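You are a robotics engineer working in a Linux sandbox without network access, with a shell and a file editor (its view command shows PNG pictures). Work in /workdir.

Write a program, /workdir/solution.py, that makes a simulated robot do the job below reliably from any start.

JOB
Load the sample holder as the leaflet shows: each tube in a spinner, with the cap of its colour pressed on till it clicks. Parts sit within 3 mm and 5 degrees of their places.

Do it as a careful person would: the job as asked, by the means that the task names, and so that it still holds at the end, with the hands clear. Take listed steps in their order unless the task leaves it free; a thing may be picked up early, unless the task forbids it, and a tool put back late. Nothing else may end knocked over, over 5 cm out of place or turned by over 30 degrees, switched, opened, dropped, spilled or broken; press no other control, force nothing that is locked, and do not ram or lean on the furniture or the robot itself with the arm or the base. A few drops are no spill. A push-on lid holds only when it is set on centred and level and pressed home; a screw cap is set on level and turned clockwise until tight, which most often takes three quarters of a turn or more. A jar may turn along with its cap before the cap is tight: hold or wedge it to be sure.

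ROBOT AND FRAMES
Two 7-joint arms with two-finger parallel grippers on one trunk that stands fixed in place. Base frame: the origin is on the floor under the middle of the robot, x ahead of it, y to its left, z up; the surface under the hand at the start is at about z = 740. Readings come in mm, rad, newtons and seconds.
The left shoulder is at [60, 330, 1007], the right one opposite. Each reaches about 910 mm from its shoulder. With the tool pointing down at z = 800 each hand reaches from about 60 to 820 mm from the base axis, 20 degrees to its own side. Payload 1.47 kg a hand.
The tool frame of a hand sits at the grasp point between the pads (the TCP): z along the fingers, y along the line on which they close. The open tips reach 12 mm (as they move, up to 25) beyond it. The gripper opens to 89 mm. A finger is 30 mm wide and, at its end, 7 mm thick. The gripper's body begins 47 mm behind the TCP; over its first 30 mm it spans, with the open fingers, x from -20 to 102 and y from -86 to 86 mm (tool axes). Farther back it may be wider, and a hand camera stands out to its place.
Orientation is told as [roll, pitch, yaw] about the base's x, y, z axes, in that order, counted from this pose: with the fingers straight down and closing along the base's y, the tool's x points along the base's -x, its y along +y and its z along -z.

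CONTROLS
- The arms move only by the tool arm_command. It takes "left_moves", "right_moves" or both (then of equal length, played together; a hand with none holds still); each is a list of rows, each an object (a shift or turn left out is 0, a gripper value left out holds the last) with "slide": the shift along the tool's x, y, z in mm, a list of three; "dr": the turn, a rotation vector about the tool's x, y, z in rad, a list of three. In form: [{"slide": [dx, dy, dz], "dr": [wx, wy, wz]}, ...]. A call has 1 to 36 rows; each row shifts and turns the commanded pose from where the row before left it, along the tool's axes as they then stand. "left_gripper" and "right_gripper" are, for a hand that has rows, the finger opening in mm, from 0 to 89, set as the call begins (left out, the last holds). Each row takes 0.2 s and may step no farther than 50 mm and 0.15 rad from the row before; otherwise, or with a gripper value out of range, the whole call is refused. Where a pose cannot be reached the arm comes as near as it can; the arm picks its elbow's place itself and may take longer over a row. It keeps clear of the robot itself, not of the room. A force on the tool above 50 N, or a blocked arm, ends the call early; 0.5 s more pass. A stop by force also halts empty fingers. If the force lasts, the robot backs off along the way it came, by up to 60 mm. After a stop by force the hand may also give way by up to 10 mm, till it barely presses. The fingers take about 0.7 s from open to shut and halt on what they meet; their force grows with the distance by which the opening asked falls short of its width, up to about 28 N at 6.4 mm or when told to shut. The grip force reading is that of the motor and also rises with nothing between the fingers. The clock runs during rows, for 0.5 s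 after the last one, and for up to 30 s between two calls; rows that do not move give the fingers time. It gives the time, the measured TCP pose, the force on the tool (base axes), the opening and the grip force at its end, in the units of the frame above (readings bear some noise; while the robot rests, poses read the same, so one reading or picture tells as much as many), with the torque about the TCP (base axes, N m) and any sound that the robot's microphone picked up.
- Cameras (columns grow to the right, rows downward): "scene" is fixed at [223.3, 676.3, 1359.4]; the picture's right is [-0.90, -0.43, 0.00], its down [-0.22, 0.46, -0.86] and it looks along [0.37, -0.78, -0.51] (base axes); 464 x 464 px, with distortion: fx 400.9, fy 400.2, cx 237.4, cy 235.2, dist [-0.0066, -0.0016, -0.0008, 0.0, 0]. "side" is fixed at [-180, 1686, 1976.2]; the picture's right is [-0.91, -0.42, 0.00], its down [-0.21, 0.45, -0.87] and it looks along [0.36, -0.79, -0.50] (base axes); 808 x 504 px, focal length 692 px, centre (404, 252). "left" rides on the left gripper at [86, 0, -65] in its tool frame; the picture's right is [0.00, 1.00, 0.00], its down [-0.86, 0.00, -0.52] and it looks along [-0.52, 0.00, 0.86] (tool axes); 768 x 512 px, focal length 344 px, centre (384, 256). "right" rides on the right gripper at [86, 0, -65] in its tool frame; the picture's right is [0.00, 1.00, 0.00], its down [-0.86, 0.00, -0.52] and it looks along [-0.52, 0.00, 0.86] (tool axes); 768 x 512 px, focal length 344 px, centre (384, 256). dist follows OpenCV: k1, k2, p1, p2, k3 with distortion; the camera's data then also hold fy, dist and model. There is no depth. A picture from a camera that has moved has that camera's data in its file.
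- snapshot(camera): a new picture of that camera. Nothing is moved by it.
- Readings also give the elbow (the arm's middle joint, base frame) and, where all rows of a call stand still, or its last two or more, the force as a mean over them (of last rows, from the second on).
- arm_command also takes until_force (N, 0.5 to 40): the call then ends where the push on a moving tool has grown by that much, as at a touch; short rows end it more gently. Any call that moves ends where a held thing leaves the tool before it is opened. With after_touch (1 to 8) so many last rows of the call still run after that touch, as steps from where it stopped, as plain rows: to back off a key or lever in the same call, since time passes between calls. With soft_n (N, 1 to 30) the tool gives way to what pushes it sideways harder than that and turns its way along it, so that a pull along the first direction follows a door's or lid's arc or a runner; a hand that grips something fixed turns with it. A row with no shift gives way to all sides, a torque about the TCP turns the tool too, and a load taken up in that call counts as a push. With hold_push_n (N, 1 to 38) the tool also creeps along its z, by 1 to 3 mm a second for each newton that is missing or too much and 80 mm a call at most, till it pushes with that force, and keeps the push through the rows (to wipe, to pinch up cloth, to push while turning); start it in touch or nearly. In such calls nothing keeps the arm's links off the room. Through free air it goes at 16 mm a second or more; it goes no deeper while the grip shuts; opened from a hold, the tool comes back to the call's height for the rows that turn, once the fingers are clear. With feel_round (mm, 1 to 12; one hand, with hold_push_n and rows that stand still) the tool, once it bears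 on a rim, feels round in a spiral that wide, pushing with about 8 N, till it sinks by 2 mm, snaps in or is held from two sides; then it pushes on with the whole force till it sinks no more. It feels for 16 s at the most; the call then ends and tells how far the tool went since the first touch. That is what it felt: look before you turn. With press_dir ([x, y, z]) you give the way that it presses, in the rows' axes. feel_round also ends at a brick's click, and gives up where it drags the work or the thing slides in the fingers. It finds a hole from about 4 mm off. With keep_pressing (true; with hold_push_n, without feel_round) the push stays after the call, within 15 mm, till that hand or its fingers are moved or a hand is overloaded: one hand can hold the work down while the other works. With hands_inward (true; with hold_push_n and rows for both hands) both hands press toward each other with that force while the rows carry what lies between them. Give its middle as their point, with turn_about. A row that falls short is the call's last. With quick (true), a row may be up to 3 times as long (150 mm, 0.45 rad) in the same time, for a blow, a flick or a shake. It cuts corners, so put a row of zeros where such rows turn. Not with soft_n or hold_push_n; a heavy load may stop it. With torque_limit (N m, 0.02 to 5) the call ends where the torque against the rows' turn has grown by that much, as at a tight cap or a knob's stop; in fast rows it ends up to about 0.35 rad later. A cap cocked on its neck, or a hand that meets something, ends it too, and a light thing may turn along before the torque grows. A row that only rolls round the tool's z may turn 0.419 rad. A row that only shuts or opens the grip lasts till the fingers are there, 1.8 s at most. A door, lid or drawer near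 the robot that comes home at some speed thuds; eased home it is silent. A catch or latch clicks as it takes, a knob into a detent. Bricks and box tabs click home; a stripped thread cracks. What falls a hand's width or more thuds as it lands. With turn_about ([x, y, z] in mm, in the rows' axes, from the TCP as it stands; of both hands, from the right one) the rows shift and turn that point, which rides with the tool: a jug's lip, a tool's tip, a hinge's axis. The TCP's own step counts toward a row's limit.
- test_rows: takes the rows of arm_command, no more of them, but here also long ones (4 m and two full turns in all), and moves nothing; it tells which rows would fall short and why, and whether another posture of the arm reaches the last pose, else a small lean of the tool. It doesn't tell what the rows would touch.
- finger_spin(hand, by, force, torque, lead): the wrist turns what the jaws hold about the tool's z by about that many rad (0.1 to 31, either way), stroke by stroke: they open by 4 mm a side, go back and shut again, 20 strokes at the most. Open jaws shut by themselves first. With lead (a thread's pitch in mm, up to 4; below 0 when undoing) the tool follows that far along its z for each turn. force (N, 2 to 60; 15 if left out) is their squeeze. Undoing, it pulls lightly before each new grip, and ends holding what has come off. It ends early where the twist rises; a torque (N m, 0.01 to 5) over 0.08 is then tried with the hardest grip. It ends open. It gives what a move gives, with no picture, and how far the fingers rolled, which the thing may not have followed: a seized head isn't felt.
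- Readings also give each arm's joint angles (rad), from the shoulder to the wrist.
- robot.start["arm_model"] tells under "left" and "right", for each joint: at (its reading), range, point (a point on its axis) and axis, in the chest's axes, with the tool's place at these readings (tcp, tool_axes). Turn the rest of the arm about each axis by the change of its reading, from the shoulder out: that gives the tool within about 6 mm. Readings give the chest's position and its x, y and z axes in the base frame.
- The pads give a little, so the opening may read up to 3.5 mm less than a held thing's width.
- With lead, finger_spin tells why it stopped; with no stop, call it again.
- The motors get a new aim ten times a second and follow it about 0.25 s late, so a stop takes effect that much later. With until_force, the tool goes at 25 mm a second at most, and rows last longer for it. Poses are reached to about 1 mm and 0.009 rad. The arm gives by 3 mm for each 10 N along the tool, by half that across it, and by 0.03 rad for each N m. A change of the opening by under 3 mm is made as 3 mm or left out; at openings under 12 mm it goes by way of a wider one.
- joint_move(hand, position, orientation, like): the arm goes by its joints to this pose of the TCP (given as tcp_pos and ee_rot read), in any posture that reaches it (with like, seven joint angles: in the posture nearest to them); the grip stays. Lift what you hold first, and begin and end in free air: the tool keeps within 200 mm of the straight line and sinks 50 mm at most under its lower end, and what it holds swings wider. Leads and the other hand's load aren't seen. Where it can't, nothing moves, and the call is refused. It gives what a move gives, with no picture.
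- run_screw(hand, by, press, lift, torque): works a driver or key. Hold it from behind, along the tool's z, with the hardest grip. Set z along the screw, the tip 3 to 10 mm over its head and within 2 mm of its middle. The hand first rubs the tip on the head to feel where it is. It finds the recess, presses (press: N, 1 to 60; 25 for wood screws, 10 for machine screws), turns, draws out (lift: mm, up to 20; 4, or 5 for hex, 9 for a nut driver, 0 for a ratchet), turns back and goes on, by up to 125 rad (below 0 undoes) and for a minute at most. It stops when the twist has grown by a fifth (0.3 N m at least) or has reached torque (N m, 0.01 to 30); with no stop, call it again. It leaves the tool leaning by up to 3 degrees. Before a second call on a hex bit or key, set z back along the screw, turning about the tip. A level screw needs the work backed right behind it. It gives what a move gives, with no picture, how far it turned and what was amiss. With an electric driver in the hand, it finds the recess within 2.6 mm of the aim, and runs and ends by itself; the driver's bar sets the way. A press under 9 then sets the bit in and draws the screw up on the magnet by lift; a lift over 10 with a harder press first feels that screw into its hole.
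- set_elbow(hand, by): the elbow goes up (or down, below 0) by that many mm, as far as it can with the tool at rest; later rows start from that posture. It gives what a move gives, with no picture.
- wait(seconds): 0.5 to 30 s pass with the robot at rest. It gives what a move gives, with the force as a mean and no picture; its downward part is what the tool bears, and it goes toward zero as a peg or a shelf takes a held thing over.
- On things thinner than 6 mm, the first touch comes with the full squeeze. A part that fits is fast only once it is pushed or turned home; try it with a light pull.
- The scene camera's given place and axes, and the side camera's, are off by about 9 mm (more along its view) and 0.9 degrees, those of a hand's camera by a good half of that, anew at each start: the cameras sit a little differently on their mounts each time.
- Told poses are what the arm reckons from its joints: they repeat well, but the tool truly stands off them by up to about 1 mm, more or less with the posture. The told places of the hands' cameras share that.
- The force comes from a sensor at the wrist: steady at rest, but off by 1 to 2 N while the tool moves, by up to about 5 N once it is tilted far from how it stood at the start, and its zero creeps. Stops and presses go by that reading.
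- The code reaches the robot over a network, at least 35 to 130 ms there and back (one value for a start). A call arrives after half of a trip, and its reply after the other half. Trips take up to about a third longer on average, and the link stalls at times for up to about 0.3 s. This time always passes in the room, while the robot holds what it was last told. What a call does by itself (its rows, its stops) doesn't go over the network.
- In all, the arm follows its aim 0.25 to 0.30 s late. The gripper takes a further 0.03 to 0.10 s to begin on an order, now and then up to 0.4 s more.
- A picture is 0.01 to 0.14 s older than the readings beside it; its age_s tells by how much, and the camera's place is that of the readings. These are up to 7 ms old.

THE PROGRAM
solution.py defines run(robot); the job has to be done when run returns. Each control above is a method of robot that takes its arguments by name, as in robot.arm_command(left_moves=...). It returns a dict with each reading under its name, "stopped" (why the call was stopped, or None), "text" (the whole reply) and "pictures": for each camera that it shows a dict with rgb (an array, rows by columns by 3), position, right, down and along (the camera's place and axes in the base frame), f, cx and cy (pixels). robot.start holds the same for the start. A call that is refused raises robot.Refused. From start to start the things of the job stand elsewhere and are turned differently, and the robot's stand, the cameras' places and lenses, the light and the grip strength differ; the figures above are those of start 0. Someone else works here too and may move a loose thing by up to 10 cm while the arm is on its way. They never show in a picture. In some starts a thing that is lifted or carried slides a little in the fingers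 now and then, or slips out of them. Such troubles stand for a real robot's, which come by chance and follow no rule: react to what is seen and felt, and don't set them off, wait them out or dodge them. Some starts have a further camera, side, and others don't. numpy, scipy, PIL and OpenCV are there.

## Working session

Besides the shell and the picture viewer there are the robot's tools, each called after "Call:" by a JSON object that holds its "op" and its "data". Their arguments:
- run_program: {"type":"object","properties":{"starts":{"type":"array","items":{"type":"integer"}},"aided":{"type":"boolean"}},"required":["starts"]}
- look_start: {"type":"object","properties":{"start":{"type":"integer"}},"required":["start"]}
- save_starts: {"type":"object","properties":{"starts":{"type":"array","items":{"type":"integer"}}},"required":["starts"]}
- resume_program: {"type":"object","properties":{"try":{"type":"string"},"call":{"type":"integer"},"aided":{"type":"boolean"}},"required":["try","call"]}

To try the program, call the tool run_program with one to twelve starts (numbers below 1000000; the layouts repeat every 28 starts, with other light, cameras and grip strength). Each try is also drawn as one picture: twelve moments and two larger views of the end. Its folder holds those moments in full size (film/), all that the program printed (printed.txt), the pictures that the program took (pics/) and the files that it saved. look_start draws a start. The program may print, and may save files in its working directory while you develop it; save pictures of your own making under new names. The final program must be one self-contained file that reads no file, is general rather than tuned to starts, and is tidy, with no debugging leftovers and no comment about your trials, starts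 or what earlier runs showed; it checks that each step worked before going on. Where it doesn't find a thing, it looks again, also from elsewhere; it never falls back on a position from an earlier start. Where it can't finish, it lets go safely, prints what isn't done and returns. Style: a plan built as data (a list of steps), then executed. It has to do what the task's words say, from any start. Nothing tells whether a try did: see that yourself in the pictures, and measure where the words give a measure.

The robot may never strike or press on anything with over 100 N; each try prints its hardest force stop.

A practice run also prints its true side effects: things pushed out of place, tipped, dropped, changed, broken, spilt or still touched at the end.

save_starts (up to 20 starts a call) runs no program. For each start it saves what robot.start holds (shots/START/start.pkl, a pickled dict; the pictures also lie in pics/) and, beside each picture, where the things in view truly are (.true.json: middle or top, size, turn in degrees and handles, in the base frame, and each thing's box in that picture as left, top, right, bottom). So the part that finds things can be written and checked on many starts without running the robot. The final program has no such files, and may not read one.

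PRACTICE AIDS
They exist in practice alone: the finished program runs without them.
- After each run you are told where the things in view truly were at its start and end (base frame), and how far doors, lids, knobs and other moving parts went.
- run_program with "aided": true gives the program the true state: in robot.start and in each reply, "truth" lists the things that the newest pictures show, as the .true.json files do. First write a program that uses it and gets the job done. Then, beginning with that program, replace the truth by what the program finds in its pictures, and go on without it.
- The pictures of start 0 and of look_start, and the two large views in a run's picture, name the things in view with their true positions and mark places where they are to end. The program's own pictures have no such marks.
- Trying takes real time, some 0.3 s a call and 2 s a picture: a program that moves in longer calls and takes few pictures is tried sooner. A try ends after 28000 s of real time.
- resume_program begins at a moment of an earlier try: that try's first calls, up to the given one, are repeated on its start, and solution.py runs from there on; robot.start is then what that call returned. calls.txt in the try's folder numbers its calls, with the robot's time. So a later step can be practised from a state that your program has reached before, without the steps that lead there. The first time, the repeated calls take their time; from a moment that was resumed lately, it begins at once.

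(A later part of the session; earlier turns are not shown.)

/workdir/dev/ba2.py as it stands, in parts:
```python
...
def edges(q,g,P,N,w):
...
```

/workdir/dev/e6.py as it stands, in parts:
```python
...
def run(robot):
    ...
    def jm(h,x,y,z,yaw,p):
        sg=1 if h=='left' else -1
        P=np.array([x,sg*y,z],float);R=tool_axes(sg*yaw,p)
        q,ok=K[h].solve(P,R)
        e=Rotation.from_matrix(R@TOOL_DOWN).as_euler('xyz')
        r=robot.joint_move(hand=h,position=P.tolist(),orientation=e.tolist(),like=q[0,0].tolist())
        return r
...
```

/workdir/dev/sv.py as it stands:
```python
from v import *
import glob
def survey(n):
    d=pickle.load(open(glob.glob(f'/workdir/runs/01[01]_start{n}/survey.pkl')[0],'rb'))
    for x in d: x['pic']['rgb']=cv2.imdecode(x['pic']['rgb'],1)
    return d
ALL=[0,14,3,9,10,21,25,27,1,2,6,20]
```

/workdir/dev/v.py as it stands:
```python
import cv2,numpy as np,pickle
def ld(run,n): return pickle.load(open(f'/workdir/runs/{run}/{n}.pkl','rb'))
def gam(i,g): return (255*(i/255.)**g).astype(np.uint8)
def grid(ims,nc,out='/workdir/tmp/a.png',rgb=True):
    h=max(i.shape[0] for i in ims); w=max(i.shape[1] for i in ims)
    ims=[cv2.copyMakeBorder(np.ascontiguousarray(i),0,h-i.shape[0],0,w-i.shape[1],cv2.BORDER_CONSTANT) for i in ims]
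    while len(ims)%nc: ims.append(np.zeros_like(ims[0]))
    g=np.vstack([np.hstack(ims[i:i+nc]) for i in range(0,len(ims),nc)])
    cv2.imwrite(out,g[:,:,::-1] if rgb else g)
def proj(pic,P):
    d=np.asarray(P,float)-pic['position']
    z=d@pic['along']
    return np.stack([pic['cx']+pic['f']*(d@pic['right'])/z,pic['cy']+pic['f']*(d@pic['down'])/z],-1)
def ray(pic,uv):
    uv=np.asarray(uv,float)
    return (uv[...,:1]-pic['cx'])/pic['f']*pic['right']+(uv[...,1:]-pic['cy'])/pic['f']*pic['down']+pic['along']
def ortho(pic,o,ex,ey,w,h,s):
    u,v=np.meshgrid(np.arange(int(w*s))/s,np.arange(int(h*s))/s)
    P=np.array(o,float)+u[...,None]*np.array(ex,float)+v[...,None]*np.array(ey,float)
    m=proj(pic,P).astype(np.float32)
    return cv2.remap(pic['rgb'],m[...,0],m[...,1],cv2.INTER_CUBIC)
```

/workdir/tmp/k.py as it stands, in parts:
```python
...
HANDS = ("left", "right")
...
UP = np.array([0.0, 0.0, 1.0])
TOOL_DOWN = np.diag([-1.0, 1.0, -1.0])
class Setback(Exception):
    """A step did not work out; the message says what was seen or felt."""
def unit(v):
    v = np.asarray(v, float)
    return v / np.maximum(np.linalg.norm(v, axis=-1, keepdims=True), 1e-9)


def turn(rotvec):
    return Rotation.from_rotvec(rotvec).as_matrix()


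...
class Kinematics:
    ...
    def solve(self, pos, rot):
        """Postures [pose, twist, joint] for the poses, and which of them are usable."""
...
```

View /workdir/tmp/a.png

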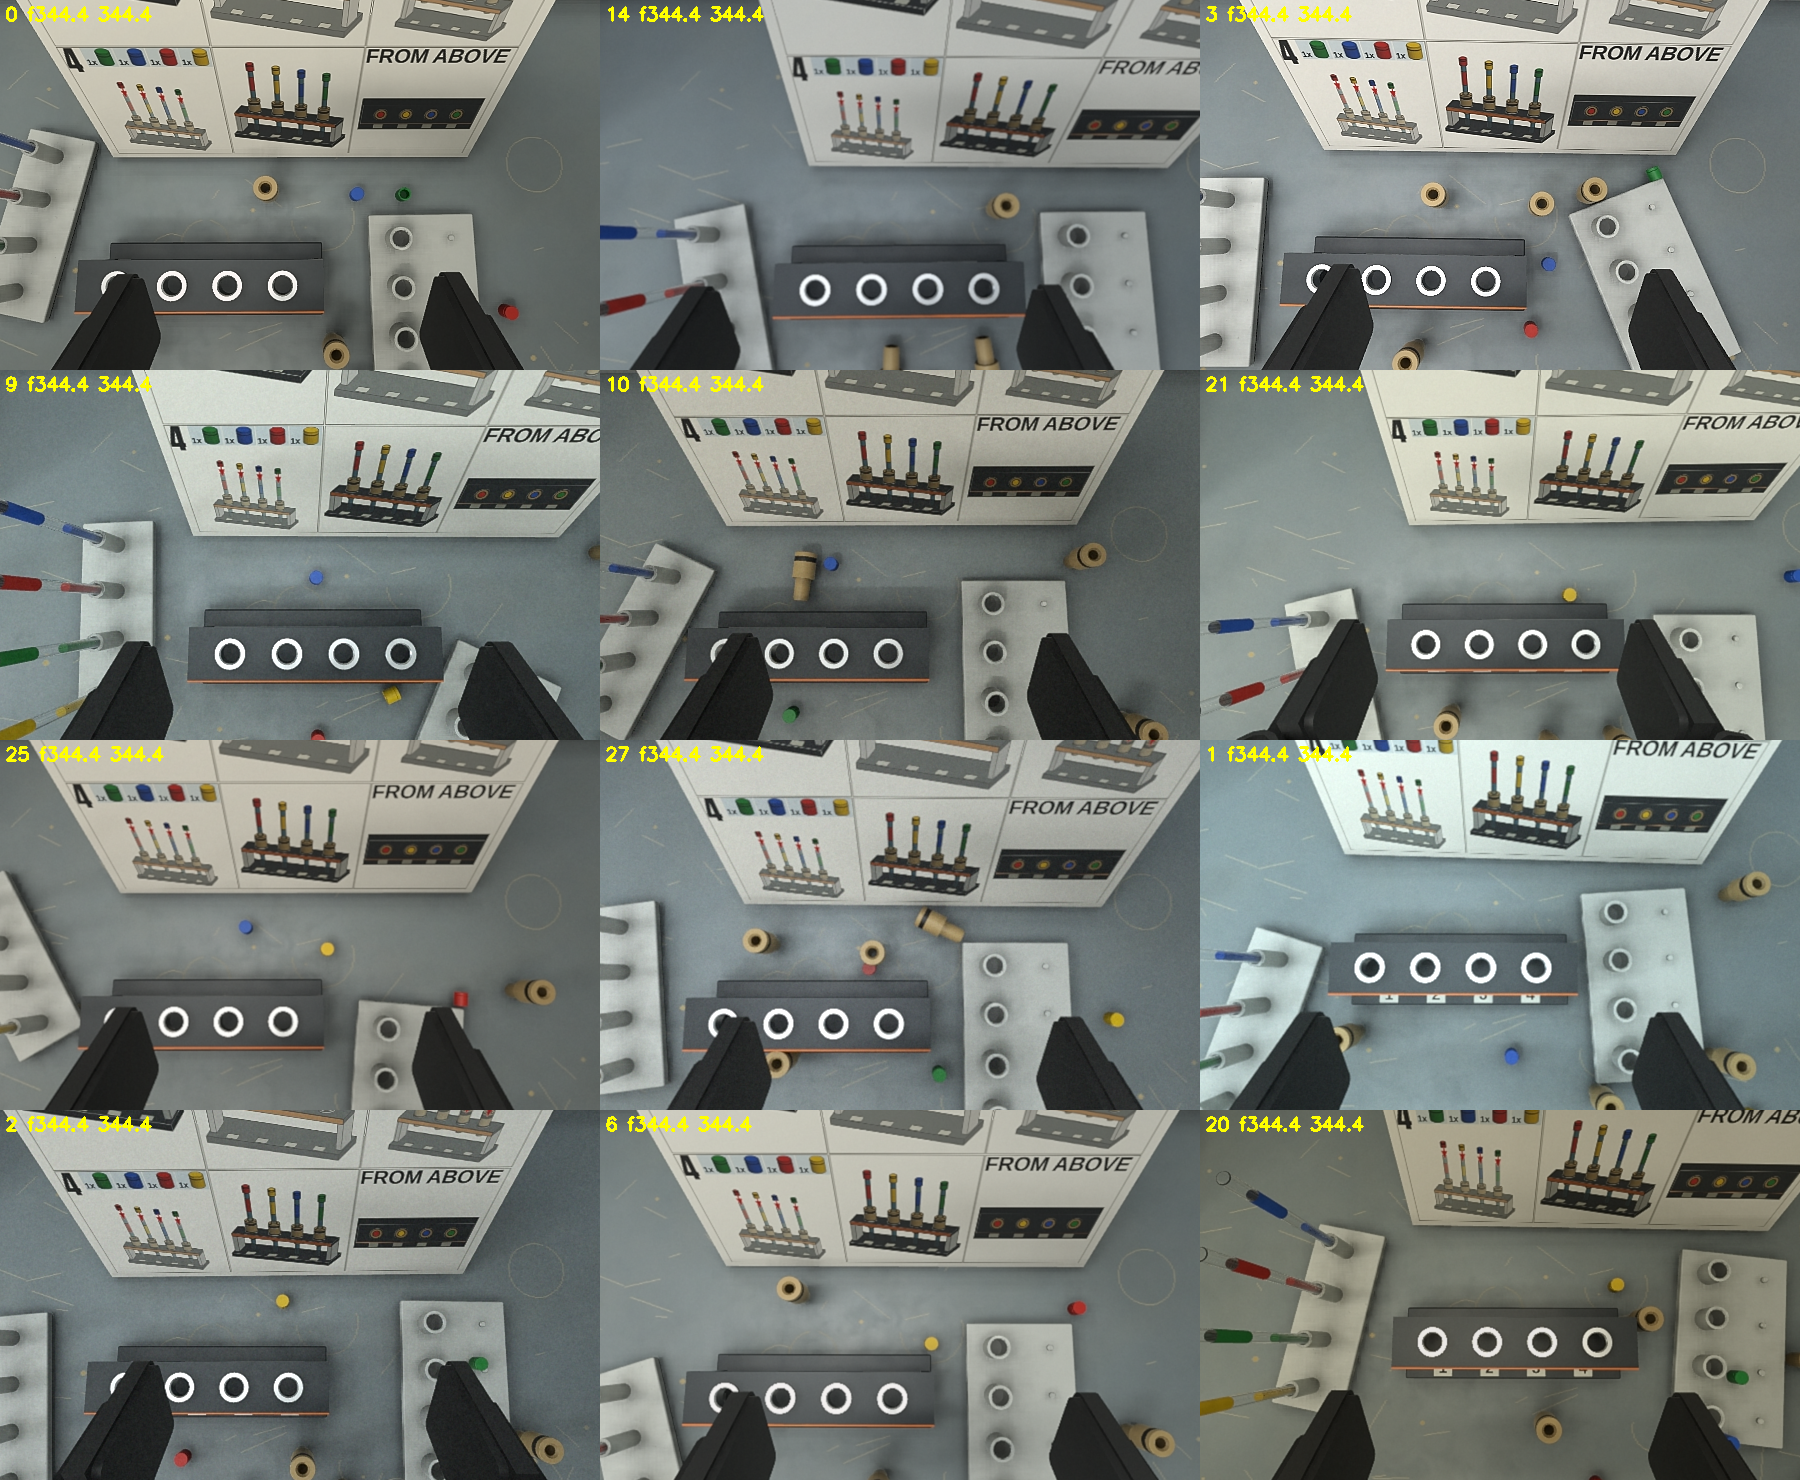

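```bash
cd /workdir; cat > src/10_things.py <<'E'
def frame_along(axis):
    """Right-handed axes whose z is the given direction."""
    x = unit(np.cross([0.0, 1.0, 0.0] if abs(axis[1]) < 0.9 else UP, axis))
    return np.column_stack([x, np.cross(axis, x), axis])


def level_frame(yaw):
    return turn(yaw * UP)


@dataclass
class Solid:
    """A box, or a cylinder about its own z."""

    centre: np.ndarray
    axes: np.ndarray
    half: np.ndarray
    cylinder: bool = False

    def distance(self, points):
        """Signed distance of the points from the surface."""
        local = np.abs((points - self.centre) @ self.axes)
        if self.cylinder:
            excess = np.stack([np.hypot(local[..., 0], local[..., 1]), local[..., 2]], -1) - self.half[1:]
        else:
            excess = local - self.half
        return np.linalg.norm(np.maximum(excess, 0), axis=-1) + np.minimum(excess.max(-1), 0)

    def entry(self, eye, points):
        """Where the ray from the eye to each point enters, as a share of the way; inf for a miss."""
        start, way = (eye - self.centre) @ self.axes, (points - eye) @ self.axes + 1e-9
        bounds = np.stack([(-self.half - start) / way, (self.half - start) / way])
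        near, far = bounds.min(0).max(-1), bounds.max(0).min(-1)
        if self.cylinder:
            length = (way[..., :2] ** 2).sum(-1)
            middle = -(way[..., :2] @ start[:2]) / length
            spread = middle ** 2 - (start[:2] @ start[:2] - self.half[0] ** 2) / length
            root = np.sqrt(np.maximum(spread, 0))
            near, far = np.maximum(near, middle - root), np.minimum(far, middle + root)
        return np.where((near < far) & (near > 0), near, np.inf)


@dataclass
class Fixture:
    """Something that stands level on the table: the holder, a plate or the leaflet."""

    origin: np.ndarray
    axes: np.ndarray

    def at(self, local):
        return self.origin + np.asarray(local, float) @ self.axes.T

    def box(self, low, high):
        low, high = np.array(low, float), np.array(high, float)
        return Solid(self.at((low + high) / 2), self.axes, (high - low) / 2)

    def post(self, x, y, radius, height):
        return Solid(self.at([x, y, height / 2]), self.axes, np.array([radius, radius, height / 2]), True)


ROW = np.array([78.0, 26.0, -26.0, -78.0])      # slots 1 to 4, and the sockets of both plates
PLATE_HEIGHT = 12.0
RING_RADIUS, RING_HEIGHT = 14.0, 75.0
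BOARD_HALF, RACK_HALF = (60.0, 105.0), (40.0, 105.0)
LEAFLET_WIDTH, LEAFLET_LENGTH, LEAFLET_LEAN = 420.0, 328.0, np.radians(36)

# Sections along each part's axis: radius, from, to, and whether it has the part's colour.
SECTIONS = {
    "spinner": ((8.5, 0, 25, True), (12.5, 25, 44, True), (12.5, 44, 50, False), (12.5, 50, 55, True)),
    "tube": ((3.75, 3, 88, True), (5.1, 120, 153, True)),
    "cap": ((7.5, 0, 15, True),),
}
BODIES = {"spinner": ((8.5, 0, 25), (12.5, 25, 55)), "tube": ((5.0, 0, 178),), "cap": ((7.5, 0, 15),)}
# Height of each part's foot over the table: home in the holder, and just above what takes it.
HOME_HEIGHT = {"spinner": 49.0, "tube": 12.0, "cap": 178.5}
MOUTH_HEIGHT = {"spinner": 75.0, "tube": 104.0, "cap": 190.0}


@dataclass(eq=False)
class Part:
    """A spinner, tube or cap; its axis runs from the foot to the end that belongs on top."""

    kind: str
    colour: str
    foot: np.ndarray
    axis: np.ndarray

    def __str__(self):
        return "spinner" if self.kind == "spinner" else f"{self.colour} {self.kind}"

    @property
    def length(self):
        return BODIES[self.kind][-1][2]

    @property
    def radius(self):
        return BODIES[self.kind][-1][0]

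    @property
    def middle(self):
        return self.at(self.length / 2)

    @property
    def tilt(self):
        return np.degrees(np.arccos(np.clip(self.axis[2], -1, 1)))

    def at(self, height):
        return self.foot + np.multiply.outer(height, self.axis)

    def moved(self, shift, rot=np.eye(3), pivot=np.zeros(3)):
        return replace(self, foot=pivot + rot @ (self.foot - pivot) + shift, axis=rot @ self.axis)

    def solids(self, sections=None):
        axes = frame_along(self.axis)
        return [Solid(self.at((low + high) / 2), axes, np.array([radius, radius, (high - low) / 2]), True)
                for radius, low, high, *_ in sections or BODIES[self.kind]]

    def shows_colour(self, eye, points):
        """Whether the ray to each point first meets a coloured section."""
        sections = SECTIONS[self.kind]
        entries = np.array([solid.entry(eye, points) for solid in self.solids(sections)])
        return np.isfinite(entries.min(0)) & np.array([s[3] for s in sections])[entries.argmin(0)]

    def outline(self, eye):
        """Points on the border of the part's colour as seen from the eye, with outward normals."""
        axes = frame_along(self.axis)
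        x, y, _ = (eye - self.foot) @ axes
        points, tangents = [], []
        for radius, low, high, coloured in SECTIONS[self.kind]:
            if not coloured:
                continue
            angles = np.linspace(0, 2 * np.pi, int(3 * radius), endpoint=False)
            spokes = np.column_stack([np.cos(angles), np.sin(angles), 0 * angles]) @ axes.T
            for height in (low, high):
                points.append(self.at(height) + radius * spokes)
                tangents.append(np.cross(self.axis, spokes))
            heights = np.linspace(low + 1.5, high - 1.5, int(min(12, (high - low) / 2)))
            swing = np.arccos(min(1, radius / max(np.hypot(x, y), 1e-6)))
            for angle in np.arctan2(y, x) + np.array([-swing, swing]):
                points.append(self.at(heights) + radius * axes @ [np.cos(angle), np.sin(angle), 0])
                tangents.append(np.tile(self.axis, (len(heights), 1)))
        points = np.vstack(points)
        normals = unit(np.cross(np.vstack(tangents), points - eye))
        ahead, behind = self.shows_colour(eye, points + np.multiply.outer([0.3, -0.3], normals))
        normals[ahead] *= -1
        return points[ahead != behind], normals[ahead != behind]

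    def core(self):
        """Points well inside the coloured sections."""
        axes = frame_along(self.axis)
        spokes = np.array([[0, 0, 0], [1, 0, 0], [0, 1, 0], [-1, 0, 0], [0, -1, 0]]) @ axes.T
        return np.vstack([(self.at(np.linspace(low + 3, high - 3, 4))[:, None] + 0.6 * radius * spokes).reshape(-1, 3)
                          for radius, low, high, coloured in SECTIONS[self.kind] if coloured and high - low > 6])


def finger_tip(gap):
    """How far the finger tips reach beyond the TCP at this opening."""
    return 12 + np.sqrt(55 ** 2 - (35.47 - (88.8 - gap) / 2) ** 2) - 42.04


def finger_spheres(gap):
    """Rows x, y, z, radius in the tool frame that fill both fingers and their links."""
    tip, half = finger_tip(gap), gap / 2
    rows = [(x, half + 3.5, tip - back, 3.5) for x in np.linspace(-11.5, 11.5, 5) for back in np.arange(3.5, 40, 6)]
    rows += [(x, half + 10.5, tip - back, 3.5) for x in (-5.5, 0, 5.5) for back in np.arange(11.5, 40, 6)]
    joint = np.array([0, half + 8, tip - 46, 11])
    knuckle = np.array([0, 50 + 0.32 * gap, tip - 64 - 0.12 * gap, 11])
    for start, end in ((joint, knuckle), (knuckle, [0, 38, -90, 13]), (joint, [0, 13, -62, 15])):
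        rows += list(np.linspace(start, end, 5))
    rows = np.array(rows)
    return np.vstack([rows, rows * [1, -1, 1, 1]])


PALM_SPHERES = np.array(
    [(x, y, z, 21) for z, xs in ((-66, (-2, 14)), (-90, (-8, 15)), (-115, (-14, 17)), (-140, (-18, 18)))
     for x in xs for y in (-33, -11, 11, 33)]
    + [(0, 0, -165, 43), (0, 0, -195, 46), (-42, 0, -94, 21), (-42, 0, -106, 21)]
    + [(96, 0, -80, 22), (76, 0, -94, 11), (62, 0, -103, 11), (48, 0, -112, 11)], float)


E
cat > src/20_picture.py <<'E'
# Logarithms of red / green and blue / green, with the room's grey at zero.
HUES = {"tan": (0.22, -0.45), "yellow": (0.16, -1.6), "orange": (0.65, -1.3),
        "red": (1.4, 0.0), "green": (-1.0, -0.7), "blue": (-0.7, 0.8)}
# Mixes of red, green and blue that are zero on anything grey and high on the colour.
CONTRASTS = {"tan": (0.7, 0.3, -1.0), "yellow": (0.6, 0.4, -1.0), "red": (1.0, -0.5, -0.5),
             "green": (-0.6, 1.0, -0.4), "blue": (-0.6, -0.4, 1.0)}


class Picture:
    """A picture of a hand camera, with the corrections for that camera's mount and colour cast."""

    def __init__(self, shot, hand, tcp, tool, gap):
        self.hand, self.tcp, self.tool, self.gap = hand, tcp, tool, gap
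        self.rgb = np.asarray(shot["rgb"], np.float32)[..., :3]
        self.focal = float(shot["f"])
        self.centre = np.array([shot["cx"], shot["cy"]], float) - 0.5
        self.told_eye = np.array(shot["position"], float)
        self.told_axes = Rotation.from_matrix(np.column_stack([shot["right"], shot["down"], shot["along"]])).as_matrix()
        self.correct(np.zeros(6), np.ones(3))

    def correct(self, mount, gains):
        """Applies the mount's shift and turn (in the camera's axes) and the gains of the three colours."""
        self.eye = self.told_eye + self.told_axes @ mount[:3]
        self.axes = self.told_axes @ turn(mount[3:])
        self.gains = gains
        self.layers = {}

    def project(self, points):
        local = (points - self.eye) @ self.axes
        return self.centre + self.focal * local[..., :2] / np.maximum(local[..., 2:], 1e-3)

    def layer(self, name):
        """One value a pixel: "light", "clear" of the hand, "is <colour>", or the contrast of a colour."""
        if name not in self.layers:
            if name == "light":
                image = self.rgb.mean(2)
            elif name == "clear":
                image = self.clear_of_hand()
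            elif name == "hue":
                image = self.hues()
            elif name.startswith("is "):
                image = self.layer("hue") == list(HUES).index(name[3:])
            else:
                image = self.rgb @ (self.gains * CONTRASTS[name]).astype(np.float32)
            self.layers[name] = image.astype(np.float32)
        return self.layers[name]

    def clear_of_hand(self):
        mask = np.ones(self.rgb.shape[:2], np.uint8)
        spheres = finger_spheres(self.gap)
        centres = self.tcp + spheres[:, :3] @ self.tool.T
        sizes = self.focal * (spheres[:, 3] + 0.8) / ((centres - self.eye) @ self.axes[:, 2])
        for pixel, size in zip(self.project(centres), sizes):
            if 0 < size < 400:
                cv2.circle(mask, (round(pixel[0]), round(pixel[1])), round(size), 0, -1)
        return mask

    def hues(self):
        """Index into HUES of each pixel's colour, or -1 for a grey one."""
        red, green, blue = np.moveaxis(np.log(cv2.GaussianBlur(self.rgb, (0, 0), 0.8) * self.gains + 6), 2, 0)
        chroma = np.stack([red - green, blue - green], -1)
        strength = np.linalg.norm(chroma, axis=-1)
        hue = (chroma @ unit(list(HUES.values())).T).argmax(-1)
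        warm = hue < 3
        hue[warm] = np.where(strength < 0.95, 0, np.where(chroma[..., 0] < 0.3 * strength, 1, 2))[warm]
        return np.where(strength > np.where(warm, 0.27, 0.4), hue, -1)

    def sample(self, name, points):
        """The layer's value at each point in space; zero outside the picture."""
        pixels = self.project(points)
        return map_coordinates(self.layer(name), [pixels[..., 1], pixels[..., 0]], order=1)

    def sees(self, points, screens=()):
        """Which points are in the picture, hidden neither by the fingers nor by one of the solids."""
        seen = self.sample("clear", points) > 0.99
        for solid in screens:
            seen &= solid.entry(self.eye, points) > 1
        return seen

    def edge_offsets(self, name, points, normals, reach, sign=1):
        """How far along each normal the layer falls most steeply, and by how much a pixel."""
        scale = np.linalg.norm(points - self.eye, axis=1) / self.focal
        span = np.ceil(reach / np.median(scale)) + 3
        steps = np.arange(-span, span + 0.1, 0.5)
        probes = points[:, None] + (scale[:, None] * steps)[..., None] * normals[:, None]
        slope = -2 * sign * gaussian_filter1d(self.sample(name, probes), 1.6, axis=1, order=1, mode="nearest")
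        best = (slope * (1 - 0.5 * (steps / span) ** 2))[:, 3:-3].argmax(1) + 3
        before, peak, after = (slope[np.arange(len(points)), best + k] for k in (-1, 0, 1))
        nudge = np.clip(0.5 * (after - before) / np.maximum(2 * peak - before - after, 1e-6), -1, 1)
        pixels = self.project(probes[:, [0, -1]])
        inside = ((pixels > 0) & (pixels < np.array(self.rgb.shape[1::-1]) - 1)).all((1, 2))
        return (steps[best] + 0.5 * nudge) * scale, peak * inside


def robust_step(rates, offsets, weights, scale, pull, spread):
    """Least squares that discounts offsets far beyond the scale, drawn toward pull within spread."""
    step = np.zeros(rates.shape[1])
    for width in scale * np.array([4, 2, 1, 1, 1]):
        weighted = rates.T * weights / (1 + ((offsets - rates @ step) / width) ** 2)
        step = np.linalg.solve(weighted @ rates + np.diag(spread ** -2.0), weighted @ offsets + pull / spread ** 2)
    return step


def motion_rates(points, normals, pivot, axes=np.eye(3)):
    """How a shift and a turn about the pivot, in the given axes, move each point along its normal."""
    return np.hstack([normals @ axes, np.cross(points - pivot, normals) @ axes])


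def fit_part(part, pictures, spread, screens=(), axes=np.eye(3), pivot=None, reach=5.0):
    """Moves the part onto its colour's edges. Returns it and the share of its outline that lies on them.

    spread tells how far it may be off: three shifts and three turns (degrees) in the given axes.
    """
    spread = np.concatenate([spread[:3], np.radians(spread[3:])])
    pivot = part.middle if pivot is None else pivot
    total, match = np.zeros(6), 0.0
    for width in (reach, 0.6 * reach, 1.5, 1.0):
        rates, offsets, found = [], [], []
        for picture in pictures:
            points, normals = part.outline(picture.eye)
            seen = picture.sees(points - 1.5 * normals, screens)
            if seen.sum() < 6:
                continue
            points, normals = points[seen], normals[seen]
            offset, slope = picture.edge_offsets(part.colour, points, normals, width)
            rates.append(motion_rates(points, normals, pivot, axes))
            offsets.append(offset)
            found.append(slope > max(1.5, 0.2 * np.percentile(slope, 80)))
        if not rates:
            return part, 0.0
        rates, offsets, found = np.vstack(rates), np.concatenate(offsets), np.concatenate(found)
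        step = robust_step(rates, offsets, 2.0 * found, max(0.4, width / 4), -total, spread)
        total += step
        part = part.moved(axes @ step[:3], turn(axes @ step[3:]), pivot)
        pivot = pivot + axes @ step[:3]
        match = np.mean(found * np.exp(-0.5 * ((offsets - rates @ step) / 0.7) ** 2))
    return part, match


def colour_votes(colour, points, pictures, screens=()):
    """For each point, how many pictures show the colour there, and how many see the point at all."""
    votes, views = np.zeros((2,) + points.shape[:-1])
    for picture in pictures:
        seen = picture.sees(points, screens)
        votes += seen * picture.sample("is " + colour, points)
        views += seen
    return votes, views


def colour_share(part, pictures, screens=()):
    """The share of the part's visible inside at which the pictures show its colour."""
    votes, views = colour_votes(part.colour, part.core(), pictures, screens)
    return votes.sum() / max(views.sum(), 1)


E
cat > src/22_calib.py <<'E'
def table_grid(height, step, low=(300, -520), high=(940, 420)):
    x, y = np.meshgrid(np.arange(low[0], high[0], step), np.arange(low[1], high[1], step), indexing="ij")
    return np.stack([x, y, np.broadcast_to(height, x.shape)], -1).astype(float)


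def ring_row(picture, table):
    """The middles of the holder's four rings, from slot 1 on, if this picture shows them all."""
    step = 1.5
    grid = table_grid(table + RING_HEIGHT, step)
    light = np.log(picture.sample("light", grid) + 10)
    radius = step * np.hypot(*np.mgrid[-14:15, -14:15])
    hole, ring, around = (cv2.filter2D(light, -1, zone / zone.sum())
                          for zone in (radius < 6, abs(radius - 11.5) < 2, abs(radius - 18.5) < 2))
    score = (ring - np.maximum(hole, around)) * picture.sees(grid)
    peaks = (score == cv2.dilate(score, np.ones((21, 21)))) & (score > 0.25)
    spots = grid[peaks][np.argsort(-score[peaks])[:7]]
    for row in itertools.combinations(spots[np.argsort(-spots[:, 1])], 4):
        gaps = np.diff(row, axis=0)
        if np.abs(gaps - gaps.mean(0)).max() < 4 and 42 < np.linalg.norm(gaps.mean(0)) < 62:
            return np.array(row)
    return None


def ring_marks(picture, holder, reach):
    """Points on the rings' outer edges, their normals, the offsets seen, and which were seen."""
    angles = np.tile(np.linspace(0, 2 * np.pi, 16, endpoint=False), 4)
    spokes = np.column_stack([np.cos(angles), np.sin(angles), 0 * angles])
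    points = holder.at([(0, y, RING_HEIGHT) for y in np.repeat(ROW, 16)]) + RING_RADIUS * spokes
    normals = unit(np.cross(picture.eye - points, np.cross(UP, spokes)))
    normals *= np.sign((normals * spokes).sum(1, keepdims=True))
    offsets, slopes = picture.edge_offsets("light", points, normals, reach)
    return points, normals, offsets, (slopes > 6) & picture.sees(points + 3 * normals)


def finger_marks(picture, reach):
    """The same for the far edges and the ends of the two finger pads."""
    tip, rows = finger_tip(picture.gap), []
    for y in (-picture.gap / 2, picture.gap / 2):
        rows += [(-15, y, tip - back, 0, 0, 1, -1, 0, 0) for back in np.linspace(7, 33, 10)]
        rows += [(x, y, tip, 1, 0, 0, 0, 0, 1) for x in np.linspace(-9, 9, 10)]
    points, tangents, outward = (columns @ picture.tool.T for columns in np.hsplit(np.array(rows), 3))
    points += picture.tcp
    normals = unit(np.cross(picture.eye - points, tangents))
    normals *= np.sign((normals * outward).sum(1, keepdims=True))
    offsets, slopes = picture.edge_offsets("light", points, normals, reach, sign=-1)
    dark_inside = picture.sample("light", points + (offsets[:, None] - 1.5) * normals) < 55
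    return points, normals, offsets, (slopes > 5) & dark_inside


def calibrate(pictures, table):
    """Finds the holder and, from its rings and the fingers' edges, how each hand camera is mounted."""
    rows = {picture: row for picture in pictures if (row := ring_row(picture, table)) is not None}
    if len(rows) < 2:
        raise Setback("the holder's rings are not in view")
    row = np.median(list(rows.values()), axis=0)
    along = row[0] - row[3]
    holder = Fixture(row.mean(0) - RING_HEIGHT * UP, level_frame(np.arctan2(-along[0], along[1])))
    mounts = np.zeros((2, 6))
    spread = np.array(2 * [6, 6, 6, 0.015, 0.015, 0.015] + [50, 50, 50, 1])
    aims = {picture: (row - picture.eye) @ picture.axes for picture, row in rows.items()}
    for reach in (14, 8, 4, 2.5, 1.5, 1.5):
        rates, offsets, weights = [], [], []
        for picture in pictures:
            marks = [(*finger_marks(picture, reach), 0.3, False)]
            if reach < 5:
                marks.append((*ring_marks(picture, holder, reach), 0.25, True))
            elif picture in aims:
                points = np.tile(holder.at([(0, y, RING_HEIGHT) for y in ROW]), (2, 1))
                sights = np.tile(aims[picture] @ picture.axes.T, (2, 1))
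                normals = unit(np.cross(sights, np.repeat(picture.axes.T[:2], 4, 0)))
                marks.append((points, normals, ((picture.eye - points) * normals).sum(1), np.ones(8), 1.0, True))
            for points, normals, offset, seen, weight, on_holder in marks:
                block = np.zeros((len(points), 16))
                first = 6 * HANDS.index(picture.hand)
                block[:, first:first + 6] = -motion_rates(points, normals, picture.eye, picture.axes)
                block[:, 12:] = on_holder * motion_rates(points, normals, holder.origin)[:, [0, 1, 2, 5]]
                rates.append(block)
                offsets.append(offset)
                weights.append(weight * seen)
        pull = np.concatenate([-mounts.ravel(), np.zeros(4)])
        step = robust_step(np.vstack(rates), np.concatenate(offsets), np.concatenate(weights), reach / 3, pull, spread)
        mounts += step[:12].reshape(2, 6)
        holder = Fixture(holder.origin + step[12:15], level_frame(step[15]) @ holder.axes)
        for picture in pictures:
            picture.correct(mounts[HANDS.index(picture.hand)], picture.gains)
    return dict(zip(HANDS, mounts)), holder


def colour_gains(pictures):
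    """Gains that make the room, which fills most of these pictures, a neutral grey."""
    pixels = np.vstack([picture.rgb[::4, ::4].reshape(-1, 3) for picture in pictures]) + 1
    pixels = pixels[pixels[:, 1] > 50]
    return 1 / np.median(pixels / pixels[:, 1:2], axis=0)


E
cat > build.sh <<'E'
#!/bin/bash
cd /workdir; cat src/*.py > tmp/sol.py
E
chmod +x build.sh; ./build.sh
cat > dev/lib.py <<'E'
import sys,time; sys.path.insert(0,'/workdir/tmp'); sys.path.insert(0,'/workdir/dev')
from sol import *
from sv import survey,ALL,grid,gam,pickle
np.set_printoptions(precision=2,suppress=True,linewidth=200)
def pics(n):
    out=[];T={}
    for x in survey(n):
        h=x['hand'];r=x['read']
        out.append(Picture(x['pic'],h,np.array(r[h+'_tcp_pos']),Rotation.from_euler('xyz',r[h+'_ee_rot']).as_matrix()@TOOL_DOWN,r[h+'_finger_gap']))
        for t in x['truth']: T[(t['name'],tuple(t['centre']))]=t
    return out,list(T.values())
def cal(n):
    P,T=pics(n); m,H=calibrate(P,740)
    for h in HANDS:
        g=colour_gains([p for p in P if p.hand==h])
        for p in P:
            if p.hand==h:p.correct(m[h],g)
    return P,T,m,H
E
cat > dev/t2.py <<'E'
from lib import *
for n in ALL:
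    t=time.time(); P,T,m,H=cal(n); t=time.time()-t
    rr=[];fr=[]
    for p in P:
        _,_,o,s=ring_marks(p,H,1.5); rr+=list(o[s]); _,_,o,s=finger_marks(p,1.5); fr+=list(o[s])
    print(n,H.origin,'yaw %.2f'%np.degrees(np.arctan2(H.axes[1,0],H.axes[0,0])),*[np.r_[m[h][:3],np.degrees(m[h][3:])] for h in HANDS],'res %.2f %.2f | %.2f %d'%(np.median(np.abs(rr)),np.median(rr),np.median(np.abs(fr)),len(fr)),'%.1fs'%t)
E
cd dev; python3 t2.py
```

```text
0 [646.19  40.55 738.37] yaw 0.02 [-0.58  3.22  3.56  0.35  0.49 -0.41] [ 1.79 -0.67 -2.44  0.58  0.57  0.1 ] res 0.24 0.07 | 0.47 547 1.5s
14 [645.07 -59.83 737.69] yaw -0.02 [-4.21  5.99 -1.32  0.17 -0.   -0.01] [ 5.79 -2.7   6.04  0.26  0.5   0.23] res 0.26 0.23 | 0.35 523 1.6s
3 [644.68  41.17 737.48] yaw 0.08 [ 0.5  -3.87 -1.66  0.07 -0.26 -0.37] [-1.31  0.59 -3.52  0.16  0.08 -1.05] res 0.19 0.03 | 0.45 539 1.6s
9 [645.57 -58.96 738.47] yaw 0.12 [-3.23 -5.36  1.06 -0.2   0.45 -0.05] [-4.7   1.46  9.41 -0.12 -0.11 -0.04] res 0.21 0.06 | 0.27 495 1.6s
10 [645.61  39.4  738.29] yaw 0.05 [-2.42  7.17 -3.32  0.6  -0.03  0.29] [ 0.98  2.01 -4.81  0.53 -0.45 -0.06] res 0.18 0.04 | 0.20 555 1.6s
21 [645.43 -58.9  737.68] yaw 0.23 [ 4.99  0.55 -4.94  0.34 -0.31 -0.24] [  0.6    3.75 -11.34  -0.24   0.15  -0.18] res 0.28 0.08 | 0.30 556 1.6s
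25 [645.07  40.06 737.54] yaw 0.10 [ 1.46  2.59 -4.7  -0.21 -0.34 -0.23] [ 4.55 -0.33 -4.13  0.07  0.17 -0.26] res 0.21 0.12 | 0.26 558 1.6s
27 [645.9   40.39 736.69] yaw -0.17 [-5.28  2.36 -2.67  0.15  0.21 -0.07] [-1.16 -2.9   1.15 -0.42 -0.13  0.16] res 0.36 0.15 | 0.26 537 1.6s
1 [694.18  -9.3  737.35] yaw -0.02 [ 5.06  2.07 -3.75 -0.21 -0.45  0.35] [ 3.07  0.97  8.6  -0.24 -0.01 -0.15] res 0.23 0.18 | 0.34 542 1.5s
2 [644.39  40.17 737.71] yaw -0.02 [-2.72  0.3   3.06  0.32 -0.09  0.02] [-0.24  4.72 -5.21  0.22  0.17 -0.13] res 0.21 0.16 | 0.42 534 1.5s
6 [644.79  40.04 736.42] yaw -0.07 [-0.89 -5.73 -3.39 -0.24  0.38 -0.52] [-4.3  -2.41  4.5   0.36  0.1  -0.3 ] res 0.27 0.13 | 0.27 516 1.5s
20 [694.11 -59.99 738.32] yaw -0.01 [-1.64  2.71  9.43 -0.04 -0.77 -0.15] [-2.36 -2.91  4.59 -0.22 -0.59  0.01] res 0.29 0.02 | 0.31 520 1.7s
```

```bash
cd /workdir/dev; cat > t3.py <<'E'
from lib import *
ims=[];E=[];S={}
for n in ALL:
    P,T,m,H=cal(n)
    out=[]
    for h in HANDS:
        O=[]
        for p in P:
            if p.hand==h:
                _,_,o,s=finger_marks(p,1.5); O.append(np.where(s,o,np.nan))
        O=np.nanmedian(O,0); out.append(np.nanmean(O.reshape(8,5),1))
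    e=[]
    for t in T:
        if t['tilt']==0 and ('spinner'==t['name'] or 'cap' in t['name'] or 'sample tube' in t['name']):
            kind=t['name'].split()[-1]; col='tan' if kind=='spinner' else t['name'].split()[0]
            pt=Part(kind,col,np.r_[t['centre'][:2],t['foot_top_z'][0]],UP)
            q,mt=fit_part(pt,P,[5,5,5,.1,.1,.1])
            E.append((kind,q.foot-pt.foot,mt))
            for p in P:
                c=q.core(); s=p.sees(c); uv=np.round(p.project(c[s])).astype(int)
                rgb=cv2.GaussianBlur(p.rgb,(0,0),.8)[uv[:,1],uv[:,0]]*p.gains+6
                S.setdefault(col+kind,[]).append(np.c_[np.log(rgb[:,0]/rgb[:,1]),np.log(rgb[:,2]/rgb[:,1]),p.layer('hue')[uv[:,1],uv[:,0]]])
    print(n,*out)
for k in ('spinner','cap','tube'):
    d=np.array([e[1] for e in E if e[0]==k]); mt=np.array([e[2] for e in E if e[0]==k]); print(k,d.mean(0),d.std(0),abs(d).max(0),np.percentile(mt,[0,10,50]))
for k in sorted(S):
    a=np.vstack(S[k]); print(k,np.percentile(a[:,0],[10,25,50,75,90]),np.percentile(a[:,1],[10,25,50,75,90]),np.bincount(a[:,2].astype(int)+1,minlength=7)/len(a))
E
python3 t3.py 2>&1 | grep -v -i warn
```

```text
  O=np.nanmedian(O,0); out.append(np.nanmean(O.reshape(8,5),1))
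0 [-0.15 -0.13 -0.05 -0.   -0.21 -0.33 -0.12 -0.06] [-0.09 -0.1  -0.1  -0.13 -0.24 -0.18 -0.26 -0.19]
14 [-0.18 -0.01 -0.11 -0.09 -0.06 -0.09 -0.06 -0.04] [-0.07 -0.11 -0.06 -0.07 -0.11 -0.08  0.02  0.03]
3 [ 0.01 -0.   -0.24 -0.22  0.04 -0.02 -0.06 -0.01] [ 0.08  0.04 -0.28 -0.11  0.31  0.29 -0.02  0.07]
9 [ 0.02  0.06 -0.12 -0.17 -0.09 -0.15 -0.05 -0.09] [-0.11  0.   -0.   -0.07 -0.07  0.07 -0.08 -0.08]
10 [0.01 0.08 0.04 0.02 0.04 0.04 0.09 0.12] [-0.24 -0.15 -0.07 -0.   -0.25 -0.22 -0.14 -0.02]
21 [ 0.09  0.09 -0.24 -0.26 -0.1  -0.07 -0.14 -0.04] [-0.25 -0.12 -0.02 -0.04 -0.09 -0.09  0.15  0.18]
25 [-0.25 -0.21 -0.27 -0.25 -0.07 -0.09 -0.03 -0.02] [-0.05 -0.   -0.   -0.12 -0.22 -0.24  0.15  0.23]
27 [-0.13 -0.12  0.13  0.15 -0.01 -0.08 -0.02 -0.07] [-0.37 -0.43 -0.38 -0.42 -0.21 -0.17 -0.13 -0.13]
1 [-0.22  0.07 -0.03 -0.02 -0.04 -0.04 -0.1  -0.07] [-0.25 -0.24 -0.55 -0.39  0.01  0.07 -0.19 -0.07]
2 [-0.07 -0.1  -0.19 -0.17 -0.13 -0.17 -0.17 -0.16] [-0.58 -0.61 -0.35 -0.45  0.05 -0.31 -0.02  0.11]
6 [-0.06 -0.06  0.02  0.04 -0.02 -0.04 -0.03 -0.01] [-0.04 -0.06 -0.19 -0.17 -0.09 -0.07 -0.26 -0.23]
20 [0.24 0.28 0.06 0.07 0.14 0.13 0.14 0.14] [-0.09 -0.07 -0.27 -0.2   0.08  0.13 -0.56 -0.59]
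spinner [ 0.13  0.36 -0.74] [0.83 0.55 0.82] [1.61 1.27 2.44] [0.35 0.56 0.64]
cap [ 0.08  0.09 -1.25] [0.89 0.64 0.92] [2.09 1.17 3.46] [0.35 0.42 0.59]
tube [-0.02  0.24 -3.83] [0.71 0.62 0.62] [1.73 1.58 5.23] [0.36 0.39 0.44]
bluecap [-0.52 -0.48 -0.42 -0.33 -0.23] [0.49 0.57 0.62 0.65 0.67] [0.08 0.   0.   0.   0.   0.   0.92]
bluetube [-0.53 -0.46 -0.11  0.02  0.03] [-0.04 -0.02  0.33  0.64  0.68] [0.51 0.   0.   0.   0.01 0.   0.47]
greencap [-0.91 -0.83 -0.73 -0.59 -0.49] [-0.69 -0.65 -0.59 -0.5  -0.43] [0.05 0.   0.   0.   0.   0.95 0.  ]
greentube [-0.94 -0.8  -0.26  0.01  0.03] [-0.72 -0.64 -0.26 -0.05 -0.03] [0.5  0.01 0.   0.   0.   0.48 0.  ]
redcap [0.82 0.92 1.07 1.16 1.22] [-0.14 -0.11 -0.09 -0.06 -0.04] [0.04 0.   0.   0.   0.96 0.   0.  ]
redtube [0.02 0.04 0.48 1.12 1.24] [-0.15 -0.11 -0.05 -0.03 -0.01] [0.46 0.   0.   0.   0.53 0.01 0.  ]
tanspinner [0.14 0.17 0.18 0.2  0.21] [-0.37 -0.34 -0.32 -0.28 -0.24] [0.08 0.92 0.   0.   0.   0.   0.  ]
yellowcap [0.09 0.21 0.22 0.23 0.23] [-1.54 -1.37 -1.19 -0.98 -0.24] [0.1  0.12 0.78 0.   0.   0.   0.  ]
yellowtube [0.02 0.03 0.16 0.22 0.23] [-1.66 -1.32 -0.48 -0.05 -0.03] [0.43 0.24 0.33 0.   0.   0.   0.  ]
```

```bash
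cd /workdir; python3 - <<'E'
import re
s=open('src/20_picture.py').read()
s=s.replace('''HUES = {"tan": (0.22, -0.45), "yellow": (0.16, -1.6), "orange": (0.65, -1.3),
        "red": (1.4, 0.0), "green": (-1.0, -0.7), "blue": (-0.7, 0.8)}''','''HUES = {"tan": (0.18, -0.32), "yellow": (0.22, -1.2), "orange": (0.65, -1.1),
        "red": (1.1, -0.1), "green": (-0.73, -0.6), "blue": (-0.42, 0.62)}''')
s=s.replace('''np.where(strength < 0.95, 0, np.where(chroma[..., 0] < 0.3 * strength, 1, 2))''','''np.where(strength < 0.58, 0, np.where(chroma[..., 0] < 0.36 * strength, 1, 2))''')
s=s.replace("np.where(warm, 0.27, 0.4)","np.where(warm, 0.24, 0.33)")
open('src/20_picture.py','w').write(s)
s=open('src/10_things.py').read()
s=s.replace("RING_HEIGHT = 14.0, 75.0","RING_HEIGHT = 14.0, 74.0")
open('src/10_things.py','w').write(s)
E
./build.sh; cd dev; cat > t4.py <<'E'
from lib import *
ims=[]
pal=np.array([[210,170,110],[255,255,0],[255,120,0],[255,0,0],[0,255,0],[0,80,255],[0,0,0]],np.uint8)
for n in (9,20,27):
    P,T,m,H=cal(n)
    G=table_grid(740,2,(100,-720),(1000,420))
    L=np.array([np.where(p.sees(G),p.sample('light',G)/np.median(p.layer('light')),np.nan) for p in P])
    im=np.nan_to_num(np.nanmedian(L,0))*110
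    ims.append(cv2.cvtColor(np.clip(im,0,255).astype(np.uint8)[::-1,::-1],cv2.COLOR_GRAY2RGB))
    for k in (1,12):
        p=P[k]; h=p.layer('hue').astype(int); o=np.where(h[...,None]>=0,pal[h],(p.rgb*.6*(0.5+.5*p.layer('clear')[...,None])+40*(1-p.layer('clear')[...,None])*np.array([0,1,1])).astype(np.uint8))
        ims.append(cv2.resize(o,(675,450)))
grid(ims,3)
E
python3 t4.py 2>&1 | grep -v -i warn
```

```text
  im=np.nan_to_num(np.nanmedian(L,0))*110
```

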